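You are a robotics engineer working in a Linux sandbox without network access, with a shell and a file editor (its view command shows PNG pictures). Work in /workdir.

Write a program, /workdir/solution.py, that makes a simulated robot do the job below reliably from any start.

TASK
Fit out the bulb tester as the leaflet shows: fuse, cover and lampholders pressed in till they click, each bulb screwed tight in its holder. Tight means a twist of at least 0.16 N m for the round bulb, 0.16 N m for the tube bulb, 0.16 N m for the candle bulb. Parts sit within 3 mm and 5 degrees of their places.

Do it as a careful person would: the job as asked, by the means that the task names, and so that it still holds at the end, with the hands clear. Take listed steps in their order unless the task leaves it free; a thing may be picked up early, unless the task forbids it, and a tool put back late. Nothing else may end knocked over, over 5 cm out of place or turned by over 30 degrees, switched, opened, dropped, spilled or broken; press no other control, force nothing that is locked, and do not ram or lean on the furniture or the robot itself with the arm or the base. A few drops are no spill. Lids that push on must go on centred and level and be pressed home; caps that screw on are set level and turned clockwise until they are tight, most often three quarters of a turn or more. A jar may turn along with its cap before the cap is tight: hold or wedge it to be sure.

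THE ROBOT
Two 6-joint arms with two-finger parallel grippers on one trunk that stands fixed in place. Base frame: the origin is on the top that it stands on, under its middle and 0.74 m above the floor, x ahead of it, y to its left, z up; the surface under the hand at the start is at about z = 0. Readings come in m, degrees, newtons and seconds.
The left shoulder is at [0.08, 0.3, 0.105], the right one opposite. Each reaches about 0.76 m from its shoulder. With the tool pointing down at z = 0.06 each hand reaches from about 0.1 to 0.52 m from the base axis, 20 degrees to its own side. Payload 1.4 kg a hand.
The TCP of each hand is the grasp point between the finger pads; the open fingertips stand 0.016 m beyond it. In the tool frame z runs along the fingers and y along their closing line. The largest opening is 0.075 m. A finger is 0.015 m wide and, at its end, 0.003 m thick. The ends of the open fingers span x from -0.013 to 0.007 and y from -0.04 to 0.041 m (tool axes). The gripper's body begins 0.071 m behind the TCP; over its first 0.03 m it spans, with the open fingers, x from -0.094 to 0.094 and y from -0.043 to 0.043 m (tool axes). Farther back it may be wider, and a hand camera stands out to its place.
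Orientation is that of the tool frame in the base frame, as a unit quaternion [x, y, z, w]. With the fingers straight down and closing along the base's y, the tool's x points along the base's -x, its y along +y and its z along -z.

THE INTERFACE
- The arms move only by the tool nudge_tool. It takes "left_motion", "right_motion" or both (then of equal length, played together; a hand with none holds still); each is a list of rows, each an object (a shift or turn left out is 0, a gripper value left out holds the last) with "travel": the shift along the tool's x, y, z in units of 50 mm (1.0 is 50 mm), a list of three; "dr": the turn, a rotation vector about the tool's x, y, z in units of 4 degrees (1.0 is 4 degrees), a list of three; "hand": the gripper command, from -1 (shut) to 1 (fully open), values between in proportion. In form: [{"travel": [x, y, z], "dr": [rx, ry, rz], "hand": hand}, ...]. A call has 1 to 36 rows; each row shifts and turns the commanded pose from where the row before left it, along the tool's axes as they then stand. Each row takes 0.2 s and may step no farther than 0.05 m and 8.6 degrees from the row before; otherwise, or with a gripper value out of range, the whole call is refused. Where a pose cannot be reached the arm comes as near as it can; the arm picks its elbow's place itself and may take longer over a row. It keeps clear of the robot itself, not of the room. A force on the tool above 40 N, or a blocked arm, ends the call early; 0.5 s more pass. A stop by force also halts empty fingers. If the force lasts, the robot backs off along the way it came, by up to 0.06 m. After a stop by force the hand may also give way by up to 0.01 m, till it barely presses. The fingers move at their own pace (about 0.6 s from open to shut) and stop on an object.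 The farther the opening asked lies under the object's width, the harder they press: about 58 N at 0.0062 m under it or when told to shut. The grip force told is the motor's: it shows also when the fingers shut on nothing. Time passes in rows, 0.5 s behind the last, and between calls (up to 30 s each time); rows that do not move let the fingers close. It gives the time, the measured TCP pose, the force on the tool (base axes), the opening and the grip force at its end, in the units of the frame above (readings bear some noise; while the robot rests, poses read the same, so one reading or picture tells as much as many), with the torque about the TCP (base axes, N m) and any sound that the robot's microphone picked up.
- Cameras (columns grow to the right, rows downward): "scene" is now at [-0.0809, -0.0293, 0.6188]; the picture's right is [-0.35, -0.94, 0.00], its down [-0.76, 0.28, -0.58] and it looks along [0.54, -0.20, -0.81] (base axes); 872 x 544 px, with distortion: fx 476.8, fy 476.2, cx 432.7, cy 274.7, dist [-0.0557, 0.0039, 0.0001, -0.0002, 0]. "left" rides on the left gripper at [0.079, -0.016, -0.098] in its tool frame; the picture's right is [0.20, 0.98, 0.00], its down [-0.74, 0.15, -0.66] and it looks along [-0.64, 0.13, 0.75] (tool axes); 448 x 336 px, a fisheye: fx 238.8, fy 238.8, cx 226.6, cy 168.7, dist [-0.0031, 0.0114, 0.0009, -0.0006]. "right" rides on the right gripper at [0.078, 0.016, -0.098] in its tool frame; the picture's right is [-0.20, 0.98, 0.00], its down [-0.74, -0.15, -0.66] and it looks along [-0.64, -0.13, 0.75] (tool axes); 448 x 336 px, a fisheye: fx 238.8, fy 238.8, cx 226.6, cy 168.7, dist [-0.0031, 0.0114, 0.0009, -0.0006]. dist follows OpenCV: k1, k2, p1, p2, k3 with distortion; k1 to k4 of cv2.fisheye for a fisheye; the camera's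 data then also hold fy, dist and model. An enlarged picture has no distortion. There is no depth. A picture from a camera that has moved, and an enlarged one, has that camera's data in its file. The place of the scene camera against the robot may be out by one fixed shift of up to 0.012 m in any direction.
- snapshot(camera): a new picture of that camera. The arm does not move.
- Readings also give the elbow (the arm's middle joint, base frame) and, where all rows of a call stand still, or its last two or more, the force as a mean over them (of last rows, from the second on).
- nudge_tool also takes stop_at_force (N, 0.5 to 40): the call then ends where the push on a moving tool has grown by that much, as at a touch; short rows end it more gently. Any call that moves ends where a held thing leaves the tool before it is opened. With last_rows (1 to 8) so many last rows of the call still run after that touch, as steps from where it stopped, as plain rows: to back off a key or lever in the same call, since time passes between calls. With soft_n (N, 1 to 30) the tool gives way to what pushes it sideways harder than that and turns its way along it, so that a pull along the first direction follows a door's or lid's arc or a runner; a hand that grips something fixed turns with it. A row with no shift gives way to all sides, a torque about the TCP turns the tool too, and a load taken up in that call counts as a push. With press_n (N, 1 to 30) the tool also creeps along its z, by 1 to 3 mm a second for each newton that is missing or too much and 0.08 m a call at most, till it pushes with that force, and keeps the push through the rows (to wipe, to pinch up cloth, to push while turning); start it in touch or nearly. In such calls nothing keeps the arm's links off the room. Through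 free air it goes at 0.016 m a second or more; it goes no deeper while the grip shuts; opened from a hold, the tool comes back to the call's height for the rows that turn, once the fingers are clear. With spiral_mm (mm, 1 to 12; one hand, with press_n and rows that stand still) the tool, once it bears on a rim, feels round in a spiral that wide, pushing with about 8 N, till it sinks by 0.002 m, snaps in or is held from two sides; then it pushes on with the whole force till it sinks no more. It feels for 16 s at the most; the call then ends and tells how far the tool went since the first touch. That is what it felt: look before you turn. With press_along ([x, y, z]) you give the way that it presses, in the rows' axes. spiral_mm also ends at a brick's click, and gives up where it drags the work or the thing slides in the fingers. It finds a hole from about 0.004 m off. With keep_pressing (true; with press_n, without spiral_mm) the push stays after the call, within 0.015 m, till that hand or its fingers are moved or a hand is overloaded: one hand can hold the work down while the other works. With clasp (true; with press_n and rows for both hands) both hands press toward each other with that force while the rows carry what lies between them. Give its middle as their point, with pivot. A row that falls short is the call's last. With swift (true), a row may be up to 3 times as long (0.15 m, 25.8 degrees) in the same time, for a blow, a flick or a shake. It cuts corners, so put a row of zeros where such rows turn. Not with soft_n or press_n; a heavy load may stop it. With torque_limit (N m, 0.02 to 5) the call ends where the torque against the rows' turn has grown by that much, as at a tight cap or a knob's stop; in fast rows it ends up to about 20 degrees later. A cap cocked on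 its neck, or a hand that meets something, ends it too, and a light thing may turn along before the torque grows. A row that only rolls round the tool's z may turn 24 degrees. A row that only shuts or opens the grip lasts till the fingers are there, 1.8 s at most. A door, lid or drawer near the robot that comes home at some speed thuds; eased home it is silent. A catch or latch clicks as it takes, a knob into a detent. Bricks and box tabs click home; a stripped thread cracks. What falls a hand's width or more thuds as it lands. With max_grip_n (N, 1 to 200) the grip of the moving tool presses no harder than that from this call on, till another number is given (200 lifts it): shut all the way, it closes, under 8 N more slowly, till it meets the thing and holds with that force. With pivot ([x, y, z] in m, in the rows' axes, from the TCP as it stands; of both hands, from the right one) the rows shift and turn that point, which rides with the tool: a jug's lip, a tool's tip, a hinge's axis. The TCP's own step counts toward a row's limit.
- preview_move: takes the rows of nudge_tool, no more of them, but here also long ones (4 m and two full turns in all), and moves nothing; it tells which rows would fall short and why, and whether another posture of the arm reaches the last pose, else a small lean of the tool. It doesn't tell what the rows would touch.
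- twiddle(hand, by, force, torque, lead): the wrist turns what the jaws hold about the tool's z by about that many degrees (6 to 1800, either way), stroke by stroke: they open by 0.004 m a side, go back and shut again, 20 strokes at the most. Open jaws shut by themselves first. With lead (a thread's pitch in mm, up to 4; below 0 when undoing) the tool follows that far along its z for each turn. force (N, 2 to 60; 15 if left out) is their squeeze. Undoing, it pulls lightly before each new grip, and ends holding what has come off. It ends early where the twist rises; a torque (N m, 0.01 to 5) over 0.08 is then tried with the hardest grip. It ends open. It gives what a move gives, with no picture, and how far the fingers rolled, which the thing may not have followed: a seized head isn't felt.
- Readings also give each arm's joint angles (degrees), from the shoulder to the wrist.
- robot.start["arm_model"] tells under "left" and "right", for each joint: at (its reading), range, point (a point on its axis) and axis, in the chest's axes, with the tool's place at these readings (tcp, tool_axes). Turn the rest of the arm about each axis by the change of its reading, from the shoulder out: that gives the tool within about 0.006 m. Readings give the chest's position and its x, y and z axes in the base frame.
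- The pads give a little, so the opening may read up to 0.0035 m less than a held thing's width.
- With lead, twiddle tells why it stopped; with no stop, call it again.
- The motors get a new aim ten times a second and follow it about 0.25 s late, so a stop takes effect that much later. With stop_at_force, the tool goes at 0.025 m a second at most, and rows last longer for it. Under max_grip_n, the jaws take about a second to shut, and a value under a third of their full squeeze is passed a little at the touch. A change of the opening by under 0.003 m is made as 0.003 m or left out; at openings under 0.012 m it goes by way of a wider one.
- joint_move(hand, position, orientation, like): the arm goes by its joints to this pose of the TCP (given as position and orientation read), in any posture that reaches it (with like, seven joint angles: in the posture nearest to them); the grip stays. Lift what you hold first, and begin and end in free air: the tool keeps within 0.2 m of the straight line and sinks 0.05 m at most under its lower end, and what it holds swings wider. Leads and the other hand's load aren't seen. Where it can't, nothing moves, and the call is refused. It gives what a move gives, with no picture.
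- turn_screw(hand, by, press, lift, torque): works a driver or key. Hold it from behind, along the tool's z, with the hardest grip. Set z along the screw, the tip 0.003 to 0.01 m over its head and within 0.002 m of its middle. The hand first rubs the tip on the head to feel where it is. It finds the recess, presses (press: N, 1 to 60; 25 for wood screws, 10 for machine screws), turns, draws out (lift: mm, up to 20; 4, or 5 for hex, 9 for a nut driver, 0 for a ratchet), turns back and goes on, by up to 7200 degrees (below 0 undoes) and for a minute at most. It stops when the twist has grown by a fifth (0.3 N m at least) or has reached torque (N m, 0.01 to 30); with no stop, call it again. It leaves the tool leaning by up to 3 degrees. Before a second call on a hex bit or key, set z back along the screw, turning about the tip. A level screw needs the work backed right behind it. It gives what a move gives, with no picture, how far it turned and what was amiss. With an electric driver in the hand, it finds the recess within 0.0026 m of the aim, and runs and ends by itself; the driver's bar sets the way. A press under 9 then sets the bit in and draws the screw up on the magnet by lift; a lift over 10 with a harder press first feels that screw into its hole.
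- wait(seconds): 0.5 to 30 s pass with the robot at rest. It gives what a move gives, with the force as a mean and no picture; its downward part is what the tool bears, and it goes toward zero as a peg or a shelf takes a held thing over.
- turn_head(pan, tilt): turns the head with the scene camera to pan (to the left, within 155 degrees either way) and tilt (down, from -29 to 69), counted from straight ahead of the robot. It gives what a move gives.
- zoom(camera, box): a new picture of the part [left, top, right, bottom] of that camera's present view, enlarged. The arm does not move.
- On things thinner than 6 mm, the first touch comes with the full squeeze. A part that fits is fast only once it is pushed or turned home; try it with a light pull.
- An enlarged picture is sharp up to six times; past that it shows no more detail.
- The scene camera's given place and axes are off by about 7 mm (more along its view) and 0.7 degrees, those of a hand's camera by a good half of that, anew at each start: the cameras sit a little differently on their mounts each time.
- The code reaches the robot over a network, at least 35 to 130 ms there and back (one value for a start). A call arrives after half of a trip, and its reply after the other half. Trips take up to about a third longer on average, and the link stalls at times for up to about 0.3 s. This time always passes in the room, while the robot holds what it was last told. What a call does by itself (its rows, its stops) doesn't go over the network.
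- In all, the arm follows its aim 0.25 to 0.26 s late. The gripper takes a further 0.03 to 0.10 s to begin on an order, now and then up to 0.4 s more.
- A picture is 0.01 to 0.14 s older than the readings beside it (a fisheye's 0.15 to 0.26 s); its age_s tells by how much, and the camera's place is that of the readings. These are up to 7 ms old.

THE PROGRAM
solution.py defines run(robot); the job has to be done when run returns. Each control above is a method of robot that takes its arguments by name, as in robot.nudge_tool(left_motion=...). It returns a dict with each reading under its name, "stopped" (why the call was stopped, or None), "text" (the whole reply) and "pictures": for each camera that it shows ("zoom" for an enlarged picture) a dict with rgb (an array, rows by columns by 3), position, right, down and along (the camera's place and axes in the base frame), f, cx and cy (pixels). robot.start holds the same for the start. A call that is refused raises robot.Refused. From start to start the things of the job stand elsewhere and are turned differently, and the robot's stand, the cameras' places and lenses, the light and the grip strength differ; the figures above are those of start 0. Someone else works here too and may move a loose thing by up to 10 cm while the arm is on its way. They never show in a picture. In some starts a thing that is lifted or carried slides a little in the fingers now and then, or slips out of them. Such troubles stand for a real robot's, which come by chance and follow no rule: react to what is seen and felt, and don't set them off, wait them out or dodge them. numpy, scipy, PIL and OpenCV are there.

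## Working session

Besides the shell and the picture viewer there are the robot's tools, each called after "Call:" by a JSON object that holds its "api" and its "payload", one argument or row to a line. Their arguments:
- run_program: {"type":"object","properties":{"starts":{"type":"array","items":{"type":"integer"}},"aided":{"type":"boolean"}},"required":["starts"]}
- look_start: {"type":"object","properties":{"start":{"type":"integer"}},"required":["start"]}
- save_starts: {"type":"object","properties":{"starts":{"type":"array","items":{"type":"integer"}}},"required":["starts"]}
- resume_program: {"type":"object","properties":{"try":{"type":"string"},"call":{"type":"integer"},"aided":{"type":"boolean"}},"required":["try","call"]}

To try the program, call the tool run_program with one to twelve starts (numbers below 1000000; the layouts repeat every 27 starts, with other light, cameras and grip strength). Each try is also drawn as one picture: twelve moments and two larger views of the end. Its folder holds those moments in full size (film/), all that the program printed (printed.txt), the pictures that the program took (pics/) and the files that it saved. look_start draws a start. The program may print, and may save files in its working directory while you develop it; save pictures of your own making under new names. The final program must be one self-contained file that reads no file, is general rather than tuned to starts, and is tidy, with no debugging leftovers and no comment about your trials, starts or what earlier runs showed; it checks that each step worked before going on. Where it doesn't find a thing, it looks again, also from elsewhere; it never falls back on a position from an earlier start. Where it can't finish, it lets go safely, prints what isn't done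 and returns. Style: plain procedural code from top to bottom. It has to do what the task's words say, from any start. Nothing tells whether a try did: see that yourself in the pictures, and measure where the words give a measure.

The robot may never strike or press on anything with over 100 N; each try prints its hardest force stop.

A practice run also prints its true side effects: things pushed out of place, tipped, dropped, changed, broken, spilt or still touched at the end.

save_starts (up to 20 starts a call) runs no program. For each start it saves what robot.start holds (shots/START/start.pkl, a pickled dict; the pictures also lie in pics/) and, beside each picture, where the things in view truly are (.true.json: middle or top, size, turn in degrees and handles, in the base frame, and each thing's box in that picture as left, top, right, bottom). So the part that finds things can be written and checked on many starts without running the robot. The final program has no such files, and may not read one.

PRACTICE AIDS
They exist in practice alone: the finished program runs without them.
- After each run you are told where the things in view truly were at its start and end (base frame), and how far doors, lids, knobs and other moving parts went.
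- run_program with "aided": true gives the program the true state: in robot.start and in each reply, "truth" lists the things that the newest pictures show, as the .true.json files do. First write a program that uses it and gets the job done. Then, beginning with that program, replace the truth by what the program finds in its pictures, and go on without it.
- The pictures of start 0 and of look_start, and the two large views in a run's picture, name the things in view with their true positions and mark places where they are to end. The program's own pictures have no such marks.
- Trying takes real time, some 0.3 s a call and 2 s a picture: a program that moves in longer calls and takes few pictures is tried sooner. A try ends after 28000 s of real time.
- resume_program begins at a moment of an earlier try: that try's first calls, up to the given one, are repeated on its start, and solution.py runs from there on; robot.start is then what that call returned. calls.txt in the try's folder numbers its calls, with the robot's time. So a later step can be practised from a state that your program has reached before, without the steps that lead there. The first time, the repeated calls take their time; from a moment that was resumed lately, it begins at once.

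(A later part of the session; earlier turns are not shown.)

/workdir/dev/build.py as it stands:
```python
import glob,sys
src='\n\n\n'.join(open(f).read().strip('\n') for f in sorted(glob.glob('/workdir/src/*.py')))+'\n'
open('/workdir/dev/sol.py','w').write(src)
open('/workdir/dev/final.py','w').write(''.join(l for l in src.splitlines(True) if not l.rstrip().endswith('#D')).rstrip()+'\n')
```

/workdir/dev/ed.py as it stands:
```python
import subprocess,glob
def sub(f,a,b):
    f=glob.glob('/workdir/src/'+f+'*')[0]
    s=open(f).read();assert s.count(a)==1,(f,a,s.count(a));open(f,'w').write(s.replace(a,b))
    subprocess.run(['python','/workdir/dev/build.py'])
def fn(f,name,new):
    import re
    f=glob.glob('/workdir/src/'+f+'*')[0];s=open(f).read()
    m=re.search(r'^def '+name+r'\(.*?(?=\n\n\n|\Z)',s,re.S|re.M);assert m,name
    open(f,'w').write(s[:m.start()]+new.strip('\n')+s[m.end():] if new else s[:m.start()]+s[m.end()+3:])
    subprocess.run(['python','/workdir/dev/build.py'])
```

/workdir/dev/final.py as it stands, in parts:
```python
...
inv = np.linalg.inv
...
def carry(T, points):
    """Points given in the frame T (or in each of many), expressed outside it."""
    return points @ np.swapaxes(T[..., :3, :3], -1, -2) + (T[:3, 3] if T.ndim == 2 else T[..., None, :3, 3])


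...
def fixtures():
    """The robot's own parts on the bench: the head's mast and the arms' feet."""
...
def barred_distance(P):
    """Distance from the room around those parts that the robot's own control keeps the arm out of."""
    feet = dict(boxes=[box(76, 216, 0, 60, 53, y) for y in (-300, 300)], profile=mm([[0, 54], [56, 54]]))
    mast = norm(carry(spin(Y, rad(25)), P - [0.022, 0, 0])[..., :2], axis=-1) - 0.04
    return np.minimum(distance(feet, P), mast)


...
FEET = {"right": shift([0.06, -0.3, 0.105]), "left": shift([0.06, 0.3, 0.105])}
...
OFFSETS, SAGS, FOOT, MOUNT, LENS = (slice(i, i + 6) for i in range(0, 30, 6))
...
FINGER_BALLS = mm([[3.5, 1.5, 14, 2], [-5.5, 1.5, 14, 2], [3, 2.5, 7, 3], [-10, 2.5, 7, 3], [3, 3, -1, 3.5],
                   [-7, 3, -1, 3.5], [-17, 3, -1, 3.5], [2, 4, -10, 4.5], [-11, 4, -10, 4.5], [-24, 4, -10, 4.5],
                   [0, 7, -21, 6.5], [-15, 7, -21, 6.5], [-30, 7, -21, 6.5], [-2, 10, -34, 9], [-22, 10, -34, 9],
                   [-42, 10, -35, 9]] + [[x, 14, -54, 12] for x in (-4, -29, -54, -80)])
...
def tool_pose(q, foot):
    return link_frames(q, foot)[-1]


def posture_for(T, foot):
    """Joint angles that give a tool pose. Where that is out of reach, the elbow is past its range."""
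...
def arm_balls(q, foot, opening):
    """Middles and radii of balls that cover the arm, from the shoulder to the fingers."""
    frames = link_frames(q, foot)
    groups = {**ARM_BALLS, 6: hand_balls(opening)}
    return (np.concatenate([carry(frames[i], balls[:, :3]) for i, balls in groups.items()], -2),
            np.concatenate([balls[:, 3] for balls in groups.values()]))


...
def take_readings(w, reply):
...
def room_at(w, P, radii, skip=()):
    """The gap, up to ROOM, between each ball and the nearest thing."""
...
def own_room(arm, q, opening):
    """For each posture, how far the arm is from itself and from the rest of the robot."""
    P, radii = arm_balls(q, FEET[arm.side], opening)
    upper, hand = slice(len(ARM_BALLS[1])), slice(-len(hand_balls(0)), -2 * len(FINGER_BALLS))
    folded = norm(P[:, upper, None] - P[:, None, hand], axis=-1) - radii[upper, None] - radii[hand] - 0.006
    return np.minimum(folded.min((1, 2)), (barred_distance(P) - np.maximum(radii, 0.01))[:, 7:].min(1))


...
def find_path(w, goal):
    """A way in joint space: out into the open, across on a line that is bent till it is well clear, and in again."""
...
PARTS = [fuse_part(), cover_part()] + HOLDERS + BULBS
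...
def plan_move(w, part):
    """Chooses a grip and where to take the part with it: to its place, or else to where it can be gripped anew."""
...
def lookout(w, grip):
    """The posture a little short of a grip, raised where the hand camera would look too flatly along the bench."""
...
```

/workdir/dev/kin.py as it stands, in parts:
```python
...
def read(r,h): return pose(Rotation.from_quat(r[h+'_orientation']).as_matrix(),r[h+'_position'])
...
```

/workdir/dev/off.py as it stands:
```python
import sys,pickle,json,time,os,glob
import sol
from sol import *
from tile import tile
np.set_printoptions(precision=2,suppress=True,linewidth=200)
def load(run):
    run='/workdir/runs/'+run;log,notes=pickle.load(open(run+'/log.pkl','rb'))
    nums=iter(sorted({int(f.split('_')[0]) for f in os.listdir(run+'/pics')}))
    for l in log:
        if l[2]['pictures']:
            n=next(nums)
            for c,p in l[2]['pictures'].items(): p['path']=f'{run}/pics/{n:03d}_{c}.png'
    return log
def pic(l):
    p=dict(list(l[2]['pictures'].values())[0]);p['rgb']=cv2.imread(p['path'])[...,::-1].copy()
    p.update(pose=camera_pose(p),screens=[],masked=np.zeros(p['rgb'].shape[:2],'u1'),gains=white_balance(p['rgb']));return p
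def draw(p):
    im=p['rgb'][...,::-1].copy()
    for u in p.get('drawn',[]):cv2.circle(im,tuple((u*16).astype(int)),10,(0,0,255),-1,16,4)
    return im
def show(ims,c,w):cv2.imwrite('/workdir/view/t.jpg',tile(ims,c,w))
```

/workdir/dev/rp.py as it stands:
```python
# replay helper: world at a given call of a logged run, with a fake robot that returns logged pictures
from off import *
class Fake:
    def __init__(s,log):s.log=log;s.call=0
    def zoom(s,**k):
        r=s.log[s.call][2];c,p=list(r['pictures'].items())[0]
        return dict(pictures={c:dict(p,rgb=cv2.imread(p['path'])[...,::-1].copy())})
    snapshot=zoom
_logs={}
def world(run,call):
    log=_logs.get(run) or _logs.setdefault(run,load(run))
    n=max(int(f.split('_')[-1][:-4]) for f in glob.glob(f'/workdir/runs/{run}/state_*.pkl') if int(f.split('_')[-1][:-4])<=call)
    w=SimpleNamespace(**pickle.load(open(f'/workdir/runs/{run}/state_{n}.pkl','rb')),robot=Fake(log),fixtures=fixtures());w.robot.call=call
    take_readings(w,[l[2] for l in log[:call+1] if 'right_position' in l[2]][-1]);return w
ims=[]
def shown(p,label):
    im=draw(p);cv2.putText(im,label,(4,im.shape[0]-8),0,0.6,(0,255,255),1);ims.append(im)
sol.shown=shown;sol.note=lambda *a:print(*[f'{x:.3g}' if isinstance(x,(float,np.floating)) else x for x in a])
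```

```bash
cd /workdir/dev; cat > t23.py <<'EOF'
from rp import *
sol.note=lambda *a:None
def truly(w):
    q=w.arm.q[None];P,r=arm_balls(q,w.arm.foot,w.arm.opening);body=r>=0.01;body[:7]=False
    d=(barred_distance(carry(FEET['right']@inv(w.arm.foot),P[:,body]))-r[body])[0]
    return d.min()*1000,np.flatnonzero(body)[d.argmin()],own_room(w.arm,w.arm.read[None],w.arm.opening)[0]*1000
runs=sorted(glob.glob('/workdir/runs/035_start*')+glob.glob('/workdir/runs/033_start*')+glob.glob('/workdir/runs/034_start*'))
for r in runs:
    run=r.split('/')[-1]
    log=load(run)
    ns=sorted(int(f.split('_')[-1][:-4]) for f in glob.glob(r+'/state_*.pkl'))
    w=SimpleNamespace(**pickle.load(open(f'{r}/state_{ns[1]}.pkl','rb')),fixtures=fixtures())
    rows=[]
    for i,l in enumerate(log):
        if i>ns[1] and 'right_position' in l[2]:
            take_readings(w,l[2]);t=truly(w);rows.append((t[0],t[1],t[2],i,'leant' in l[2]['text'],'would meet' in l[2]['text']))
    rows.sort()
    ok=[x for x in rows if not x[4]];bad=[x for x in rows if x[4]]
    print(run,'free min',[(round(x[0],1),int(x[1]),round(x[2],1),x[3],x[5]) for x in ok[:2]],'leant',[(round(x[0],1),int(x[1]),round(x[2],1),x[3]) for x in bad[::3]],flush=True)
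EOF
OMP_NUM_THREADS=1 timeout 550 python t23.py 2>&1 | sed 's/np.float64//g'
```

```text
033_start27 free min [((7.1), 21, (12.8), 225, False), ((8.7), 21, (14.8), 224, False)] leant []
033_start56 free min [((5.5), 59, (7.4), 215, False), ((5.9), 59, (8.0), 216, False)] leant []
033_start58 free min [((5.5), 31, (18.8), 278, False), ((6.8), 31, (20.1), 279, False)] leant []
033_start59 free min [((26.1), 59, (27.5), 470, False), ((29.4), 79, (31.1), 481, False)] leant []
033_start62 free min [((34.1), 22, (20.0), 108, False), ((34.5), 22, (20.2), 107, False)] leant []
033_start63 free min [((35.9), 62, (41.8), 443, False), ((37.1), 62, (42.6), 444, False)] leant []
033_start64 free min [((27.0), 22, (21.1), 111, False), ((27.5), 22, (21.4), 110, False)] leant []
033_start65 free min [((11.2), 60, (2.4), 135, False), ((12.3), 60, (2.9), 134, False)] leant []
033_start67 free min [((0.3), 39, (5.1), 357, False), ((0.9), 39, (5.1), 358, False)] leant []
033_start71 free min [((18.9), 22, (22.0), 491, False), ((28.2), 22, (31.9), 484, False)] leant []
033_start72 free min [((12.0), 82, (17.6), 300, False), ((12.9), 82, (17.7), 303, False)] leant []
033_start74 free min [((6.5), 22, (7.9), 126, False), ((6.7), 22, (8.1), 125, False)] leant []
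034_start100 free min [((0.5), 29, (6.7), 233, False), ((1.3), 29, (7.5), 232, False)] leant []
034_start103 free min [((14.8), 59, (20.1), 159, False), ((14.8), 59, (19.9), 161, False)] leant []
034_start107 free min [((31.2), 22, (41.4), 477, False), ((32.4), 22, (42.5), 476, False)] leant []
034_start81 free min [((6.4), 28, (10.7), 282, False), ((7.6), 27, (11.0), 283, False)] leant []
034_start82 free min [((18.4), 22, (13.6), 418, False), ((18.5), 22, (13.6), 419, False)] leant []
034_start84 free min [((15.3), 22, (25.9), 159, False), ((15.4), 22, (26.0), 160, False)] leant []
034_start85 free min [((0.1), 22, (13.4), 409, False), ((3.6), 22, (16.7), 410, False)] leant []
034_start88 free min [((8.5), 60, (2.2), 300, False), ((9.1), 59, (3.3), 275, False)] leant []
034_start90 free min [((8.2), 62, (10.0), 636, False), ((8.3), 62, (11.1), 637, False)] leant []
034_start93 free min [((91.1), 22, (87.8), 75, False), ((170.5), 22, (130.2), 100, False)] leant []
034_start95 free min [((12.8), 22, (3.4), 358, False), ((13.5), 22, (3.7), 357, False)] leant []
034_start96 free min [((23.8), 22, (24.4), 139, False), ((23.8), 22, (24.0), 140, False)] leant []
035_start109 free min [((33.8), 82, (39.4), 170, False), ((37.7), 82, (42.4), 171, False)] leant []
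035_start111 free min [((16.1), 22, (28.0), 114, False), ((16.8), 22, (28.5), 116, False)] leant []
035_start113 free min [((10.9), 30, (10.4), 248, False), ((10.9), 30, (10.5), 249, False)] leant []
035_start114 free min [((20.5), 60, (9.1), 198, False), ((24.5), 60, (11.5), 197, False)] leant []
035_start117 free min [((23.0), 79, (22.1), 250, False), ((24.3), 39, (20.2), 248, False)] leant []
035_start120 free min [((3.5), 59, (6.5), 252, False), ((5.8), 59, (10.8), 253, False)] leant []
035_start122 free min [((34.9), 22, (37.2), 425, False), ((35.0), 22, (37.3), 424, False)] leant []
035_start123 free min [((22.4), 22, (24.3), 137, False), ((22.7), 22, (24.7), 138, False)] leant []
035_start127 free min [((0.3), 29, (6.3), 143, False), ((0.4), 29, (6.4), 144, False)] leant []
035_start128 free min [((3.6), 22, (5.0), 126, False), ((3.7), 22, (5.1), 127, False)] leant []
035_start130 free min [((-0.5), 30, (9.3), 164, False), ((0.2), 30, (9.4), 160, False)] leant [((-4.6), 30, (5.0), 165), ((-2.2), 30, (7.0), 167), ((-2.1), 30, (7.5), 171), ((-2.1), 30, (7.5), 174), ((-2.1), 30, (7.5), 177), ((-2.1), 30, (7.5), 180), ((0.7), 30, (5.7), 193), ((0.9), 30, (5.4), 194), ((0.9), 30, (5.4), 197), ((1.0), 30, (5.6), 192), ((4.2), 30, (9.1), 208), ((4.3), 30, (8.9), 210), ((4.3), 30, (8.9), 213), ((4.3), 30, (8.9), 216), ((4.3), 30, (8.9), 219), ((4.3), 30, (8.9), 222), ((9.2), 30, (15.7), 182)]
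035_start134 free min [((25.5), 81, (30.6), 376, False), ((25.8), 35, (29.7), 377, False)] leant []
```

```bash
cd /workdir/dev; cat > /tmp/e2.py <<'EOF'
import sys; sys.path.insert(0,'/workdir/dev')
from ed import *
fn('d','clearance','''
def clearance(w, q, opening, load=(), skip=()):
    """For each posture, the least gap around the arm, and that around the fingers and the points they carry.

    The arm has to clear the robot both as its control reads it and, by a margin, as it truly stands.
    """
    arm = w.arm
    P, radii = arm_balls(q, arm.foot, opening)
    truly = (barred_distance(carry(FEET[arm.side] @ inv(arm.foot), P)) - radii)[:, 7:].min(1) - 0.005
    robot_room = np.minimum(truly, own_room(arm, q - arm.errors[OFFSETS], opening))
    P, radii = P[:, 3:], radii[3:]
    if len(load):
        P, radii = np.hstack([P, carry(tool_pose(q, arm.foot), load)]), np.r_[radii, np.zeros(len(load))]
    room = np.minimum(room_at(w, P, radii, skip), P[..., Z] - radii)
    return np.c_[np.minimum(room[:, radii >= 0.01].min(1), 2 * robot_room), room[:, radii < 0.01].min(1)]
''')
EOF
python /tmp/e2.py; OMP_NUM_THREADS=1 timeout 550 python t22.py | grep -v '\[\]$'
```

```text
/033_start56 74 OOS [[50. 50.]] PARK [[50. 50.]] ['brown lampholder at [0.11 0.06] take 2.32->99.00 goal 0.01->0.01 both 99.01->99.01']
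/033_start65 75 OOS [[50. 50.]] PARK [[50. 50.]] ['fuse cover at [ 0.15 -0.21] take 1.04->1.04 goal 0.22->0.22 both 1.58->3.53']
035_start120 96 OOS [[50. 50.]] PARK [[50. 50.]] ['brown lampholder at [ 0.03 -0.14] take 0.95->99.00 goal 0.01->0.01 both 99.01->99.01']
```

```bash
cd /workdir/dev; cat > /tmp/e2.py <<'EOF'
import sys; sys.path.insert(0,'/workdir/dev')
from ed import *
sub('d','''    truly = (barred_distance(carry(FEET[arm.side] @ inv(arm.foot), P)) - radii)[:, 7:].min(1) - 0.005
    robot_room = np.minimum(truly, own_room(arm, q - arm.errors[OFFSETS], opening))
''','''    truly = (barred_distance(carry(FEET[arm.side] @ inv(arm.foot), P)) - radii)[:, 7:-2 * len(FINGER_BALLS)]
    robot_room = np.minimum(truly.min(1) - 0.006, own_room(arm, q - arm.errors[OFFSETS], opening))
''')
EOF
python /tmp/e2.py; OMP_NUM_THREADS=1 timeout 550 python t22.py | grep -v '\[\]$'
cat > t24.py <<'EOF'
from rp import *
for run,call,name in (('035_start130',182,'fuse cover'),('035_start127',136,'fuse cover'),('033_start56',74,'brown lampholder'),('035_start120',244,'brown lampholder'),('033_start67',74,'round bulb')):
    w=world(run,call);w.tried=[]
    p=[p for p in PARTS if p.name==name][0]
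    m=plan_move(w,p);q=posture_for(m.take,w.arm.foot);print(run,np.degrees(q).round(),clearance(w,q[None],m.opening,skip=[name])*1000)
    g=lookout(w,m.take);way=find_path(w,g)
w=world('035_start130',182)
for c in (165,192,208):
    take_readings(w,load('035_start130')[c][2]);print(c,np.degrees(w.arm.q).round(),clearance(w,w.arm.q[None],w.arm.opening,skip=['fuse cover'])*1000)
EOF
OMP_NUM_THREADS=1 python t24.py
```

```text
awkward fuse cover 7.76 [7.41] 44.2 at [-15.16   0.91  21.67] y up -0.00485
plan fuse cover stop 6 cost 2.73 0.191 0.0767 tilts [12.61 12.9 ] [-1. -1.]
035_start130 [101. -23. 143.  50.   7.  37.] [[29.23 15.28]]
path [ 6. 35. 48. 50. 50. 50. 50. 50. 50. 50. 50. 50. 35.] 6.47
plan fuse cover stop 1 cost 2.37 0.491 1.87 tilts [30.52 30.  ] [-1. -1.]
035_start127 [ 81. -21. 147.  33. -23. -45.] [[22.62  3.96]]
path [30. 50. 50. 50. 50. 50. 50. 50. 50. 50. 50. 50. 28.] 17.7
plan brown lampholder stop 26 cost 7.46 2.32 0.28 tilts [19.55 19.55] [-1. -1.]
033_start56 [ 84.   9. 120.  32.  -2.  -2.] [[4.82 0.98]]
path [50. 50. 50. 50. 50. 50. 48. 46. 43. 39. 33. 30.  6.] -7.29
plan brown lampholder stop 10 cost 5.33 0.952 0.333 tilts [17.86 17.86] [-1. -1.]
035_start120 [ 78. -25. 147.  57. -19. -83.] [[12.05  3.6 ]]
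path [14. 38. 50. 50. 50. 50. 50. 50. 50. 50. 50. 50. 30.] 13.7
plan round bulb stop 1 cost 1.35 0.468 0.879 tilts [29.31 50.  ] [ 1. -1.]
033_start67 [ 19.  62.  45.  70.  29. -99.] [[24.98 12.16]]
path [50. 50. 50. 50. 50. 50. 50. 50. 50. 50. 50. 50. 30.] 23.8
165 [ 97.  -6. 129.  61.  -4.   6.] [[-21.25  30.28]]
192 [ 97.  -9. 130.  61.  -3.   6.] [[-10.05  33.62]]
208 [ 98. -10. 129.  63.  -2.   8.] [[-3.63 45.08]]
```

```bash
cd /workdir; cp dev/final.py solution.py; awk 'length>120' solution.py; python -m pyflakes solution.py 2>&1 | head; wc -l solution.py; sed -n 1,560p solution.py
```

```text
python3.13: No module named pyflakes
1881 solution.py
"""Fits out the bulb tester: fuse, cover, three lampholders, three bulbs.

Every thing has a small 3D model. A model is found in a picture by its colours and then fitted to the picture's
edges. The tester serves as the gauge for the cameras and the arm. Grips and paths are planned against the same
models. Lengths are in metres unless marked as mm, and a pose is a 4 x 4 matrix.
"""
import re
from types import SimpleNamespace

import cv2
import numpy as np
from scipy.optimize import least_squares
from scipy.spatial import ConvexHull
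from scipy.spatial.distance import cdist
from scipy.spatial.transform import Rotation

rad = np.radians
norm = np.linalg.norm
inv = np.linalg.inv
rng = np.random.default_rng(0)
X, Y, Z = 0, 1, 2
UP = np.array([0.0, 0.0, 1.0])


# ---------------------------------------------------------------- poses

def mm(values):
    return np.array(values, float) / 1000


def unit(v):
    return v / (norm(v, axis=-1, keepdims=True) + 1e-12)


def shift(p):
    p = np.asarray(p, float)
    T = np.tile(np.eye(4), p.shape[:-1] + (1, 1))
    T[..., :3, 3] = p
    return T


def spin(axis, angle):
    T = np.tile(np.eye(4), np.shape(angle) + (1, 1))
    i, j = (axis + 1) % 3, (axis + 2) % 3
    T[..., i, i] = T[..., j, j] = np.cos(angle)
    T[..., j, i] = np.sin(angle)
    T[..., i, j] = -T[..., j, i]
    return T


def carry(T, points):
    """Points given in the frame T (or in each of many), expressed outside it."""
    return points @ np.swapaxes(T[..., :3, :3], -1, -2) + (T[:3, 3] if T.ndim == 2 else T[..., None, :3, 3])


def nudged(T, step, about=(0, 0, 0)):
    """T shifted by step[:3] and turned by step[3:6] (outer axes) about its own point `about`."""
    step = np.asarray(step, float)
    pivot = T[..., :3, :3] @ np.asarray(about, float) + T[..., :3, 3]
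    D = shift(pivot + step[..., :3])
    D[..., :3, :3] = Rotation.from_rotvec(step[..., 3:6]).as_matrix()
    return D @ shift(-pivot) @ T


def raised(T, height):
    return shift(height * UP) @ T


def gap(A, B, about=(0, 0, 0)):
    """The step for which nudged(A, step, about) is B."""
    turn = Rotation.from_matrix(B[..., :3, :3] @ np.swapaxes(A[..., :3, :3], -1, -2)).as_rotvec()
    return np.concatenate([(B - A)[..., :3, :] @ np.r_[about, 1], turn], -1)


def spread(xy, z, tilt, yaw):
    """Six tolerances from mm and degrees."""
    return np.r_[mm([xy, xy, z]), rad([tilt, tilt, yaw])]


# ---------------------------------------------------------------- models of the things

COLOURS = ["white", "pale", "red", "brown", "yellow", "green", "black", "wood", "metal", "print"]
VIVID = ["red", "yellow", "green", "wood"]


def box(length, width, foot, top, x=0, y=0):
    return mm([[x, y, (foot + top) / 2], [length / 2, width / 2, (top - foot) / 2]])


def box_distance(b, P, rounding=0.0):
    d = np.abs(P - b[0]) - b[1] + rounding
    return norm(np.maximum(d, 0), axis=-1) + np.minimum(d.max(-1), 0) - rounding


def lathe_distance(profile, P):
    z, r = P[..., Z], np.hypot(P[..., X], P[..., Y])
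    corners = np.vstack([profile[0] * [1, 0], profile, profile[-1] * [1, 0]])
    nearest = np.inf
    for (z0, r0), (dz, dr) in zip(corners, np.diff(corners, axis=0)):
        t = np.clip(((z - z0) * dz + (r - r0) * dr) / (dz * dz + dr * dr), 0, 1)
        nearest = np.minimum(nearest, (z - z0 - t * dz) ** 2 + (r - r0 - t * dr) ** 2)
    return np.sqrt(nearest) * np.where(r < np.interp(z, *profile.T, left=0, right=0), -1, 1)


def distance(model, P):
    """Signed distance from a model to points in its own frame."""
    d = np.full(P.shape[:-1], 9.0)
    for b in model.get("boxes", []):
        d = np.minimum(d, box_distance(b, P, model.get("rounding", 0)))
    if "profile" in model:
        d = np.minimum(d, lathe_distance(model["profile"], P))
    if "faces" in model:
        d = np.minimum(d, (P @ model["faces"][:, :3].T + model["faces"][:, 3]).max(-1))
    for x, floor, radius in model.get("bores", []):
        d = np.maximum(d, np.minimum(radius - np.hypot(P[..., X] - x, P[..., Y]), P[..., Z] - floor))
    for b in model.get("pockets", []):
        d = np.maximum(d, -box_distance(b + [0, 0, 0.01], P))
    return d


def finished(bands, rests=((0, 0),), halo=3, marks=(), feet=0, **model):
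    """Adds bounds, coloured surface points and resting poses to a model.

    bands: (height in mm from which it holds, colour); rests: (tilt, turn about its own axis) in degrees;
    marks: (colour, outward direction, points in mm) of patches that tell which way round it is.
    """
    ends = [b[0] + s * b[1] for b in model.get("boxes", []) for s in (1, -1)]
    ends += [[s * r, s * r, z] for z, r in model.get("profile", []) for s in (1, -1)]
    if "corners" in model:
        ends, model["faces"] = model["corners"], ConvexHull(model["corners"]).equations
    low, high, halo = np.min(ends, 0), np.max(ends, 0), halo / 1000
    solid = dict(model, bores=[], pockets=[])
    P = rng.uniform(low - 1.5 * halo, high + 1.5 * halo, (30000, 3))
    P = P[np.abs(distance(solid, P) - halo) < halo / 3]
    picked, far = [], np.ones(len(P))
    for _ in range(1200):
        picked.append(far.argmax())
        far = np.minimum(far, norm(P - P[picked[-1]], axis=1))
    P = P[picked]
    d = distance(solid, P)
    normals = unit(distance(solid, P[:, None] + 1e-5 * np.eye(3)) - d[:, None])
    cloud = P - d[:, None] * normals
    skin, normals = cloud[:220], normals[:220]
    tints = np.array([bands[i][1] for i in np.searchsorted(mm([height for height, _ in bands[1:]]), skin[:, Z])])
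    closed = distance(model, skin) < 0.001
    spots, normals, colours = (skin - normals * halo / 4)[closed], normals[closed], list(tints[closed])
    for colour, outward, points in marks:
        spots = np.vstack([spots, mm(points)])
        normals = np.vstack([normals, np.tile(outward, (len(points), 1))])
        colours += [colour] * len(points)
    middle = (low + high) / 2
    resting = [spin(Y, rad(tilt)) @ spin(Z, rad(turn)) @ shift(-middle) for tilt, turn in rests]
    return dict(model, middle=middle, reach=norm(skin - middle, axis=1).max(), halo=halo,
                cloud=cloud.astype(np.float32), skin=skin, spots=spots, normals=normals,
                colours=np.array([COLOURS.index(c) for c in colours]), dull=skin[~np.isin(tints, VIVID)],
                rests=[shift(UP * (feet / 1000 - carry(T, skin)[:, Z].min())) @ T for T in resting])


def holder_model(colour, side, outer, inner):
    lying = 90 + np.degrees((side / 2 - outer) / 35)
    return finished([(0, colour)], [(0, 0), (lying, 0), (180, 0)], boxes=[box(side, side, 0, 10.5)], rounding=0.0013,
                    profile=mm([[10.5, outer], [44, outer]]), bores=mm([[0, 28, inner]]),
                    rings=mm([[0, 44, outer], [0, 44, inner + 1.5]]))


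def bulb_model(colour, tilts, glass, profile):
    rings = [[0, z, r] for z, r in profile if z in (24, glass)]
    return finished([(0, "metal"), (24, "white"), (glass, colour)], [(tilt, 0) for tilt in tilts],
                    profile=mm(profile), rings=mm(rings))


def leaflet_model():
    """A tent whose printed side faces -y. It is found by how much print that side covers."""
    sheet = mm([[-213, -96, 2], [213, -96, 2], [213, 55, 264], [-213, 55, 264]])
    spots = np.linspace(np.linspace(sheet[0], sheet[1], 22), np.linspace(sheet[3], sheet[2], 22), 16).reshape(-1, 3)
    corners = np.vstack([sheet, sheet[:2] * [1, -1, 1]])
    model = finished([(0, "print")], halo=16, corners=corners, lines=list(zip(sheet, np.roll(sheet, 1, 0))))
    return dict(model, spots=spots, colours=np.full(len(spots), COLOURS.index("print")), flat=True, margin=0.008,
                skin=1.02 * corners, dull=1.02 * corners,
                normals=np.tile(unit(np.cross(sheet[1] - sheet[0], sheet[3] - sheet[0])), (len(spots), 1)))


def jaw_model(opening):
    """The outline of the fingers as the hand's camera sees it, in the tool's frame."""
    corners = mm([[5.8, 3, 14.5], [6, 7.5, -11.9], [5.9, 21.24, -44.8], [4.8, 0, 15.5], [-6.7, 0, 15.5],
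                  [-42.3, 1.3, -27.9]]) + [0, opening / 2, 0]
    lines = [corners[[i, i + 1]] * [1, side, 1] for i in (0, 1, 3, 4) for side in (1, -1)]
    return dict(lines=lines, middle=np.zeros(3))


MODELS = {
    "tester": finished(
        [(0, "pale"), (31, "black")], halo=8, feet=5.3,
        boxes=[box(340, 110, 0, 30), box(50, 26, 30, 37, 120)]
        + [box(6, 3, 36, 47, x, y) for x in (106, 134) for y in (-6.9, 6.9)],
        pockets=[box(side, side, 22, 30, x) for x, side in ((-125, 45.3), (-40, 38.3), (40, 32.3))],
        lines=[mm([[-150, -55, z], [150, -55, z]]) for z in (5, 24)],
        marks=[("black", UP, [(x, y, 37) for x in (99, 116, 120, 124, 141) for y in (-8, 0, 8)]),
               ("green", (0, -1, 0), [(x, -55, 19) for x in range(-140, 141, 20)])]),
    "leaflet": leaflet_model(),
    "bulb block": finished([(0, "wood")], halo=6, boxes=[box(190, 56, 0, 24)],
                           bores=mm([[-64, 6, 14.3], [0, 6, 9.5], [64, 6, 14.3]])),
    "fuse cradle": finished([(0, "wood")], halo=5, boxes=[box(60, 44, 0, 13)]
                            + [box(6, 3, 12, 23, x, y) for x in (-14, 14) for y in (-6.9, 6.9)]),
    "cartridge fuse": finished([(-19, "metal"), (-10.5, "white"), (10.5, "metal")], [(90, 0)], halo=2.5,
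                               profile=mm([[-18.8, 5.05], [18.8, 5.05]]),
                               rings=mm([[0, z, 5.05] for z in (-18.8, -10.5, 10.5, 18.8)])),
    "fuse cover": finished([(0, "red")], [(0, 0), (90, 90), (90, 0)], boxes=[box(58, 34, 0, 27.8)], rounding=0.0006),
    "white lampholder": holder_model("white", 44, 19.7, 14.3),
    "black lampholder": holder_model("black", 36.8, 14.8, 9.4),
    "brown lampholder": holder_model("brown", 30.8, 13.3, 8),
    "round bulb": bulb_model("white", (79, 0, 180), 43.3, [
        (0, 8.4), (4.5, 13), (24, 13.3), (29, 15.4), (43.3, 19.3), (56, 23.5), (70, 20.5), (78.5, 11.7), (80, 4)]),
    "tube bulb": bulb_model("green", (89.5, 0), 40.5, [
        (0, 3.2), (5, 8.1), (24, 8.3), (30, 12.5), (40.5, 14), (44, 14.4), (82, 14.5), (89, 10.5), (92, 5)]),
    "candle bulb": bulb_model("yellow", (82.4, 101, 0), 42.5, [
        (0, 2.8), (5, 6.7), (24, 6.9), (30, 11.5), (42.5, 15.8), (46.5, 16.7), (58, 18.5), (78, 14.6), (94, 7),
        (99, 2)]),
}


def fixtures():
    """The robot's own parts on the bench: the head's mast and the arms' feet."""
    plate = finished([(0, "black")], boxes=[box(72, 200, 0, 4)])
    pillar = finished([(0, "black")], profile=mm([[0, 40], [105, 40]]))
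    mast = finished([(0, "black")], halo=6, profile=mm([[0, 36], [330, 36]]))
    mast_foot = finished([(0, "black")], profile=mm([[0, 38], [30, 38], [36, 57], [56, 57]]))
    return ([(mast, spin(Y, rad(-20))), (mast_foot, np.eye(4))]
            + [(model, shift([0.06, y, 0])) for model in (plate, pillar) for y in (-0.3, 0.3)])


def barred_distance(P):
    """Distance from the room around those parts that the robot's own control keeps the arm out of."""
    feet = dict(boxes=[box(76, 216, 0, 60, 53, y) for y in (-300, 300)], profile=mm([[0, 54], [56, 54]]))
    mast = norm(carry(spin(Y, rad(25)), P - [0.022, 0, 0])[..., :2], axis=-1) - 0.04
    return np.minimum(distance(feet, P), mast)


def edge_points(model, eye):
    """Points on a model's edges and outline as seen from eye, and the way each edge runs."""
    points, ways = [], []
    rounding = model.get("rounding", 0)
    lines = [(a, b, np.zeros(3)) for a, b in model.get("lines", [])]
    for middle, half in model.get("boxes", []) + model.get("pockets", []):
        for axis in (X, Y, Z):
            for signs in ((0, 1, 1), (0, 1, -1), (0, -1, 1), (0, -1, -1)):
                out, along = np.roll(signs, axis), np.eye(3)[axis]
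                lines.append((middle + (half - rounding) * (out - along), middle + (half - rounding) * (out + along),
                              out))
    for a, b, out in lines:
        count = int(np.sqrt(norm(b - a)) * 90)
        P = np.linspace(a, b, count + 1)[1:-1]
        if rounding:
            n = unit(np.cross(b - a, eye - P))
            n *= np.sign(n @ out)[:, None]
            P = P + rounding * n * (n * out >= 0).all(1)[:, None]
        points.append(P)
        ways.append(np.tile(b - a, (len(P), 1)))
    a = np.linspace(0, 2 * np.pi, 44, endpoint=False)
    for x, z, r in model.get("rings", []):
        points.append(np.c_[x + r * np.cos(a), r * np.sin(a), z + 0 * a])
        ways.append(np.c_[-np.sin(a), np.cos(a), 0 * a])
    profile = model.get("profile", np.zeros((0, 2)))
    corners = np.vstack([profile[:1] * [1, 0], profile, profile[-1:] * [1, 0]])
    for (z, r), below, above in zip(profile, np.diff(corners, axis=0), np.diff(corners, axis=0)[1:]):
        toward = np.c_[eye[X] * np.cos(a) + eye[Y] * np.sin(a) - r, z - eye[Z] + 0 * a]
        on_outline = (toward @ below) * (toward @ above) < 0
        points.append(np.c_[r * np.cos(a), r * np.sin(a), z + 0 * a][on_outline])
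        ways.append(np.c_[-np.sin(a), np.cos(a), 0 * a][on_outline])
    for lower, upper in zip(profile, profile[1:]):
        z, r = np.linspace(lower, upper, int(norm(upper - lower) / 0.0015) + 3)[1:-1].T
        slope = (upper[1] - lower[1]) / (upper[0] - lower[0])
        cosine = (r + slope * (eye[Z] - z)) / np.hypot(eye[X], eye[Y])
        z, r, cosine = (v[np.abs(cosine) < 1] for v in (z, r, cosine))
        for side in (1, -1):
            a = np.arctan2(eye[Y], eye[X]) + side * np.arccos(cosine)
            points.append(np.c_[r * np.cos(a), r * np.sin(a), z])
            ways.append(np.c_[slope * np.cos(a), slope * np.sin(a), 1 + 0 * a])
    return np.vstack(points), unit(np.vstack(ways))


def screened(model, T, points, eye):
    """Which of the points a model at T hides from eye."""
    rays, left = unit(eye - points), norm(eye - points, axis=1)
    ahead = np.clip(((carry(T, model["middle"]) - points) * rays).sum(1), 0, left)
    near = norm(points + rays * ahead[:, None] - carry(T, model["middle"]), axis=1) < model.get("reach", 0.12)
    eye, rays, left = carry(inv(T), eye), rays[near] @ T[:3, :3], left[near]
    hit = np.zeros(len(rays), bool)
    for step in range(16 if len(rays) else 0):
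        d = distance(model, eye - rays * left[:, None])
        hit |= d < -0.0001
        left = np.maximum(left - np.abs(d) - 0.0005 * (step + 1), 0.005)
    near[near] = hit
    return near


# ---------------------------------------------------------------- pictures

UNSEEN = 0.3


def camera_pose(shot):
    T = shift(shot["position"])
    T[:3, :3] = Rotation.from_matrix(np.array([shot["right"], shot["down"], shot["along"]]).T).as_matrix()
    return T


def project(picture, P):
    """Pixels of points given in the camera's frame. "lens" corrects the focal length and the picture's middle."""
    x, y, z = P[..., X], P[..., Y], P[..., Z]
    if picture.get("model") == "fisheye":
        r = np.hypot(x, y) + 1e-9
        angle = np.arctan2(r, z)
        scale = angle * np.polyval(np.r_[picture["dist"][::-1], 1], angle ** 2) / r
    else:
        scale = 1 / np.maximum(z, 0.002)
        if "dist" in picture:
            r2 = np.minimum((x * x + y * y) * scale ** 2, 2.5)
            scale = scale * (1 + r2 * (picture["dist"][0] + r2 * picture["dist"][1]))
    longer, right, down = picture.get("lens", (0, 0, 0))
    scale = scale * (1 + longer)
    return np.stack([picture["cx"] - 0.5 + picture["f"] * (x * scale + right),
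                     picture["cy"] - 0.5 + picture.get("fy", picture["f"]) * (y * scale + down)], -1)


def pixels(picture, points):
    return project(picture, carry(inv(picture["pose"]), points))


def pick_pixels(image, uv, *layer):
    rows = np.clip(uv[..., 1] + 0.5, 0, image.shape[0] - 1).astype(int)
    columns = np.clip(uv[..., 0] + 0.5, 0, image.shape[1] - 1).astype(int)
    return image[(rows, columns) + layer]


def bluish(rgb):
    r, g, b = np.moveaxis(cv2.GaussianBlur(rgb, (0, 0), 1.5).astype(float), -1, 0)
    return (b > 1.2 * r) & (b > g) & (g > 55)


def white_balance(rgb):
    """Gains that give the blue bench top its usual hue."""
    gains = np.array([95, 125, 143]) / np.median(rgb[bluish(rgb)], axis=0)
    return gains / gains.mean()


def between(value, low, high, soft):
    return np.clip(np.minimum(value - low, high - value) / soft + 0.5, 0, 1)


def colour_maps(picture):
    """For each pixel, how well it agrees with each of COLOURS."""
    if "maps" not in picture:
        r, g, b = np.moveaxis(cv2.GaussianBlur(picture["rgb"], (0, 0), 0.7) * picture["gains"] + 8, -1, 0)
        red, blue, light = np.log(r / g), np.log(b / g), np.maximum(np.maximum(r, g), b)
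        pale = between(red, -0.16, 0.18, 0.06) * between(blue - red, -0.44, 0.16, 0.08) * between(light, 75, 999, 30)
        paper, lit = (cv2.morphologyEx(m, cv2.MORPH_CLOSE, np.ones((9, 9))) for m in (pale, light))
        ink = cv2.blur(paper * (light < 0.65 * lit) * (picture["masked"] == 0), (71, 71))
        maps = np.dstack([
            between(red, -0.16, 0.12, 0.06) * between(blue, -0.28, 0.12, 0.08) * between(light, 72, 999, 30),
            pale,
            between(red, 0.72, 9, 0.2) * between(light, 45, 999, 30),
            between(red + 0.2 * blue, 0.17, 0.78, 0.08) * between(light, 22, 145, 20),
            between(red, -0.06, 0.22, 0.08) * between(blue, -9, -0.38, 0.15) * between(light, 60, 999, 30),
            between(red, -9, -0.22, 0.1) * between(blue, -9, -0.15, 0.1) * between(light, 45, 999, 20),
            between(red, -9, 0.3, 0.15) * between(light - 25 * red, -99, 76, 20),
            between(red, 0.11, 9, 0.06) * between(red + 0.2 * blue, -9, 0.2, 0.06) * between(blue, -9, -0.27, 0.1),
            between(red, -0.19, 0.15, 0.08) * between(blue, -0.33, 0.15, 0.1) * between(light, 50, 999, 30),
            paper * between(ink, 0.008, 9, 0.008),
        ]).astype(np.float32)
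        warm_blurred_into_blue = (cv2.dilate(red, np.ones((5, 5))) > 0.13) & (cv2.erode(red, np.ones((5, 5))) < -0.18)
        maps[warm_blurred_into_blue] *= [0.3 if colour in ("white", "metal") else 1 for colour in COLOURS]
        maps[picture["masked"] > 0] = UNSEEN
        maps[[0, -1]] = maps[:, [0, -1]] = UNSEEN
        picture["maps"] = maps
    return picture["maps"]


def colour_match(picture, maps, model, poses):
    """For each pose, how far the model's colours fill its outline and stop there."""
    C = (inv(picture["pose"]) @ poses).astype(np.float32)
    P = carry(C, model["spots"].astype(np.float32))
    normals = model["normals"].astype(np.float32) @ np.swapaxes(C[:, :3, :3], 1, 2)
    facing = -np.einsum("ijk,ijk->ij", P, normals) / np.sqrt(np.einsum("ijk,ijk->ij", P, P))
    inside = pick_pixels(maps, project(picture, P), model["colours"])
    outside = pick_pixels(maps, project(picture, P + 1.25 * model["halo"] * normals), model["colours"])
    front, rim = np.maximum(facing, 0), np.maximum(1 - np.abs(facing) / 0.35, 1e-6)
    if model.get("flat"):
        return ((inside - UNSEEN - 0.02) * front / (P * P).sum(2)).mean(1)
    return (inside * front).sum(1) / front.sum(1) - 0.7 * (outside * rim).sum(1) / rim.sum(1)


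def colour_search(picture, maps, model, poses, freedom, keep=3):
    """Improves the most promising of the poses by random steps; gives the best few as (match, pose)."""
    scores = np.concatenate([colour_match(picture, maps, model, poses[i:i + 500]) for i in range(0, len(poses), 500)])
    found = []
    for _ in range(keep):
        first = best = poses[scores.argmax()]
        for size in (2, 2, 1.5, 1, 0.7, 0.5, 0.3, 0.15):
            steps = rng.normal(size=(150, 6)) * rng.uniform(size=(150, 6)) * freedom * size
            steps[0] = 0
            tried = colour_match(picture, maps, model, nudged(best, steps, model["middle"]))
            best = nudged(best, steps[tried.argmax()], model["middle"])
        found.append((tried.max(), best))
        for T in (first, best):
            away = gap(T, poses, model["middle"])
            scores[(norm(away[:, :3], axis=1) < 0.3 * model["reach"]) & (norm(away[:, 3:], axis=1) < 0.6)] = -1
    return sorted(found, key=lambda item: -item[0])


def edge_strength(picture, uv, across, reach):
    """Colour contrast along short lines across the expected edges."""
    image = picture["rgb"].astype(np.float32)
    line = uv[:, None] + across[:, None] * np.arange(-reach - 1, reach + 2)[:, None]
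    along = (across[:, ::-1] * [1, -1])[:, None]
    colour = np.mean([cv2.remap(image, (line + k * along).astype(np.float32), None, cv2.INTER_LINEAR,
                                borderMode=cv2.BORDER_REPLICATE) for k in range(-2, 3)], axis=0)
    return norm(colour[:, 2:] - colour[:, :-2], axis=2) / np.sqrt(colour[:, 1:-1].mean(2) + 10)


def edge_terms(picture, model, T, reach):
    """How each visible edge point moves with the pose (6) and the lens (3), and the contrast across it."""
    eye = picture["pose"][:3, 3]
    P, ways = edge_points(model, carry(inv(T), eye))
    uv = pixels(picture, carry(T, P))
    seen = (uv > 3).all(1) & (uv < np.array(picture["rgb"].shape[1::-1]) - 4).all(1)
    seen &= pick_pixels(picture["masked"], uv) == 0
    for other, place in [(model, T)] + [item for item in picture["screens"] if item[0] is not model]:
        seen[seen] = ~screened(other, place, carry(T, P[seen]), eye)
    if not seen.any():
        return np.zeros((0, 9)), np.zeros((0, 2 * reach + 1))
    P, uv = P[seen], uv[seen]
    across = unit(pixels(picture, carry(T, P + 1e-4 * ways[seen])) - uv)[:, ::-1] * [1, -1]
    moved = pixels(picture, carry(nudged(T, 1e-6 * np.eye(6), model["middle"]), P))
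    slopes = np.c_[((moved - uv) * across).sum(2).T / 1e-6, ((uv - [picture["cx"], picture["cy"]]) * across).sum(1),
                   across * picture["f"]]
    return slopes, edge_strength(picture, uv, across, reach)


def all_edge_terms(views, T, reach):
    terms = [edge_terms(picture, model, T, reach) for picture, model in views]
    return np.vstack([t[0] for t in terms]), np.vstack([t[1] for t in terms])


def edge_search(views, T, freedom):
    """The pose near T that lays most of the model's edges on contrast. views: (picture, model) pairs."""
    slopes = all_edge_terms(views, T, 1)[0][:, :6]
    if len(slopes) < 10:
        return T
    reach = int(np.clip(2.5 * np.percentile(norm(slopes * freedom, axis=1), 70), 6, 70))
    slopes, contrast = all_edge_terms(views, T, reach)
    some = rng.permutation(len(slopes))[:350]
    slopes, contrast = slopes[some, :6], np.minimum(contrast[some], 5).astype(np.float32)
    steps = rng.normal(size=(3000, 6)) * freedom
    steps[0] = 0
    for blur in np.geomspace(max(0.08 * reach, 1), 0.7, 6):
        soft = cv2.GaussianBlur(cv2.dilate(contrast, np.ones((1, 2 * int(blur) + 1))), (0, 1), blur)
        soft[:, [0, -1]] = 0
        places = np.clip(steps @ slopes.T + reach + 0.5, 0, 2 * reach).astype(int)
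        scores = soft[np.arange(len(soft)), places].mean(1) - 0.01 * ((steps / freedom) ** 2).sum(1)
        elite = steps[np.argsort(-scores)[:40]]
        a, b, c = elite[rng.integers(40, size=(3, 800))]
        steps = np.vstack([elite, a + 0.5 * (b - c)])
    return nudged(T, elite[0], views[0][1]["middle"])


def edge_fit(views, T, freedom, widths=(3, 2, 1.5, 1)):
    """Fits the pose to the nearest edges.

    Gives it with the share and the count of edge points that found an edge, and how many run crosswise to the rest.
    """
    start, middle = T, views[0][1]["middle"]
    for width in widths:
        reach = int(2.5 * width) + 2
        slopes, contrast = all_edge_terms(views, T, reach)
        if len(slopes) < 10:
            return dict(pose=T, share=0.0, count=0, crosswise=0)
        inner, offsets = contrast[:, 1:-1], np.arange(1 - reach, reach)
        peaks = (inner >= contrast[:, :-2]) & (inner > contrast[:, 2:]) & (inner > 0.8)
        i, j = np.arange(len(inner)), (peaks * np.sqrt(inner) * np.exp(-0.5 * (offsets / width) ** 2)).argmax(1)
        a, b, c = contrast[i, j], contrast[i, j + 1], contrast[i, j + 2]
        miss = offsets[j] + peaks[i, j] * 0.5 * (a - c) / np.minimum(a - 2 * b + c, -1e-6)
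        J, step = slopes[:, :6], np.zeros(6)
        for scale in (1, 0.8, 0.7):
            weight = peaks[i, j] * np.minimum(b / 4, 1) / (1 + ((miss - J @ step) / (width * scale)) ** 2) ** 2
            step = np.linalg.solve(J.T @ (J * weight[:, None]) + np.diag(4 / freedom ** 2),
                                   J.T @ (weight * miss) - 4 * gap(start, T, middle) / freedom ** 2)
        T = nudged(T, step, middle)
    miss = miss - J @ step
    good = peaks[i, j] & (np.abs(miss) < np.maximum(1.2, 0.0004 * norm(J[:, :3], axis=1)))
    across = unit(slopes[good, 7:])
    return dict(pose=T, share=good.mean(), count=good.sum(), firmness=slopes.T @ (slopes * weight[:, None]),
                pull=slopes.T @ (weight * miss), crosswise=np.linalg.eigvalsh(across.T @ across)[0])


def without_known(picture, model):
    """The colour maps with the other known things blanked out; their vivid parts pass only for the warm colours."""
    maps = colour_maps(picture).copy()
    for points, colours in (("skin", ["wood", "brown", "yellow"]), ("dull", COLOURS)):
        known = np.zeros(maps.shape[:2], np.uint8)
        for other, T in picture["screens"]:
            P = carry(inv(picture["pose"]) @ T, other[points])
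            if other is not model and (P[:, Z] > 0.02).any():
                cv2.fillConvexPoly(known, cv2.convexHull(project(picture, P[P[:, Z] > 0.02]).astype(np.int32)), 1)
        maps[(cv2.dilate(known, np.ones((3, 3))) > 0)[..., None] & np.isin(COLOURS, colours)] = UNSEEN
    return maps


def candidates(picture, name, near=None, within=0.0, keep=4):
    """Likely resting poses of a thing on the bench, best first."""
    model = MODELS[name]
    maps = without_known(picture, model)
    if near is None:
        bench = np.zeros(maps.shape[:2], np.uint8)
        top = cv2.erode(bluish(picture["rgb"]).astype(np.uint8), np.ones((9, 9)))
        if top.any():
            cv2.fillConvexPoly(bench, cv2.convexHull(cv2.findNonZero(top)), 1)
        if name != "leaflet":
            maps[bench == 0] = UNSEEN
        places = rng.uniform([-0.1, -0.95, 0], [0.9, 0.45, 0], (300000, 3))
        places = places[pick_pixels(bench, pixels(picture, places)) > 0]
        for other, T in picture["screens"]:
            places = places[(distance(other, carry(inv(T), places + 0.008 * UP)) > -0.002) | (other is model)]
    else:
        places = near + rng.uniform(-within, within, (20000, 3))
    likely = maps[..., model["colours"][np.abs(model["spots"][:, Z] - model["middle"][Z]).argmin()]] > 0.6
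    blobs = cv2.connectedComponents(cv2.dilate((likely | (name == "leaflet")).astype(np.uint8), None))[1]
    found = []
    for rest in model["rests"]:
        places[:, Z] = carry(rest, model["middle"])[Z]
        blob = pick_pixels(blobs, pixels(picture, places))
        chances = (blob > 0) / np.bincount(blob)[blob] ** (0.6 if model["reach"] < 0.06 else 0)
        if blob.any():
            count = 1200 if near is not None else 20000 if model["reach"] > 0.15 else 5000
            spots = rng.choice(places, count, p=chances / chances.sum())
            poses = shift(spots * [1, 1, 0]) @ spin(Z, rng.uniform(0, 2 * np.pi, count)) @ rest
            found += colour_search(picture, maps, model, poses, spread(150 * model["reach"], 0, 0, 12), keep)
    for _, T in list(found):
        T = nudged(T, [0, 0, 0, 0, 0, np.pi], model["middle"])
        found.append((colour_match(picture, maps, model, T[None])[0] - 0.02, T))
    return sorted(found, key=lambda item: -item[0])


def best_fit(picture, name, guesses, freedom):
    """Fits each guessed pose to the edges and gives the fit that agrees best with the picture."""
    model = MODELS[name]
    maps, views = without_known(picture, model), [(picture, model)]
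    fits = [edge_fit(views, edge_search(views, T, freedom), freedom) for T in guesses]
    for fit in fits:
        fit["match"] = colour_match(picture, maps, model, fit["pose"][None])[0]
        fit["share"] *= min(fit["crosswise"] / 5, 1)
    best = max(fits, key=lambda fit: fit["match"] + fit["share"], default=dict(match=0, share=0, count=0))
    return best


# ---------------------------------------------------------------- the arms' geometry

FEET = {"right": shift([0.06, -0.3, 0.105]), "left": shift([0.06, 0.3, 0.105])}
LINKS = mm([[0, 0, 0], [20, 0, 0], [0, 0, 263.8], [-59.8, 0, 245.15], [0, 0, 73.7], [0, 0, 0], [44, 0, 166.15]])
AXES = (Z, Y, Y, Y, X, Z)
```

```bash
cd /workdir; cp dev/final.py dev/versions/final_036.py; cmp solution.py dev/final.py && python -c "import ast;ast.parse(open('/workdir/solution.py').read())" && grep -n "note(\|#D\|shown(\|compare(\|save(" solution.py | head
```

```text
(no output)
```

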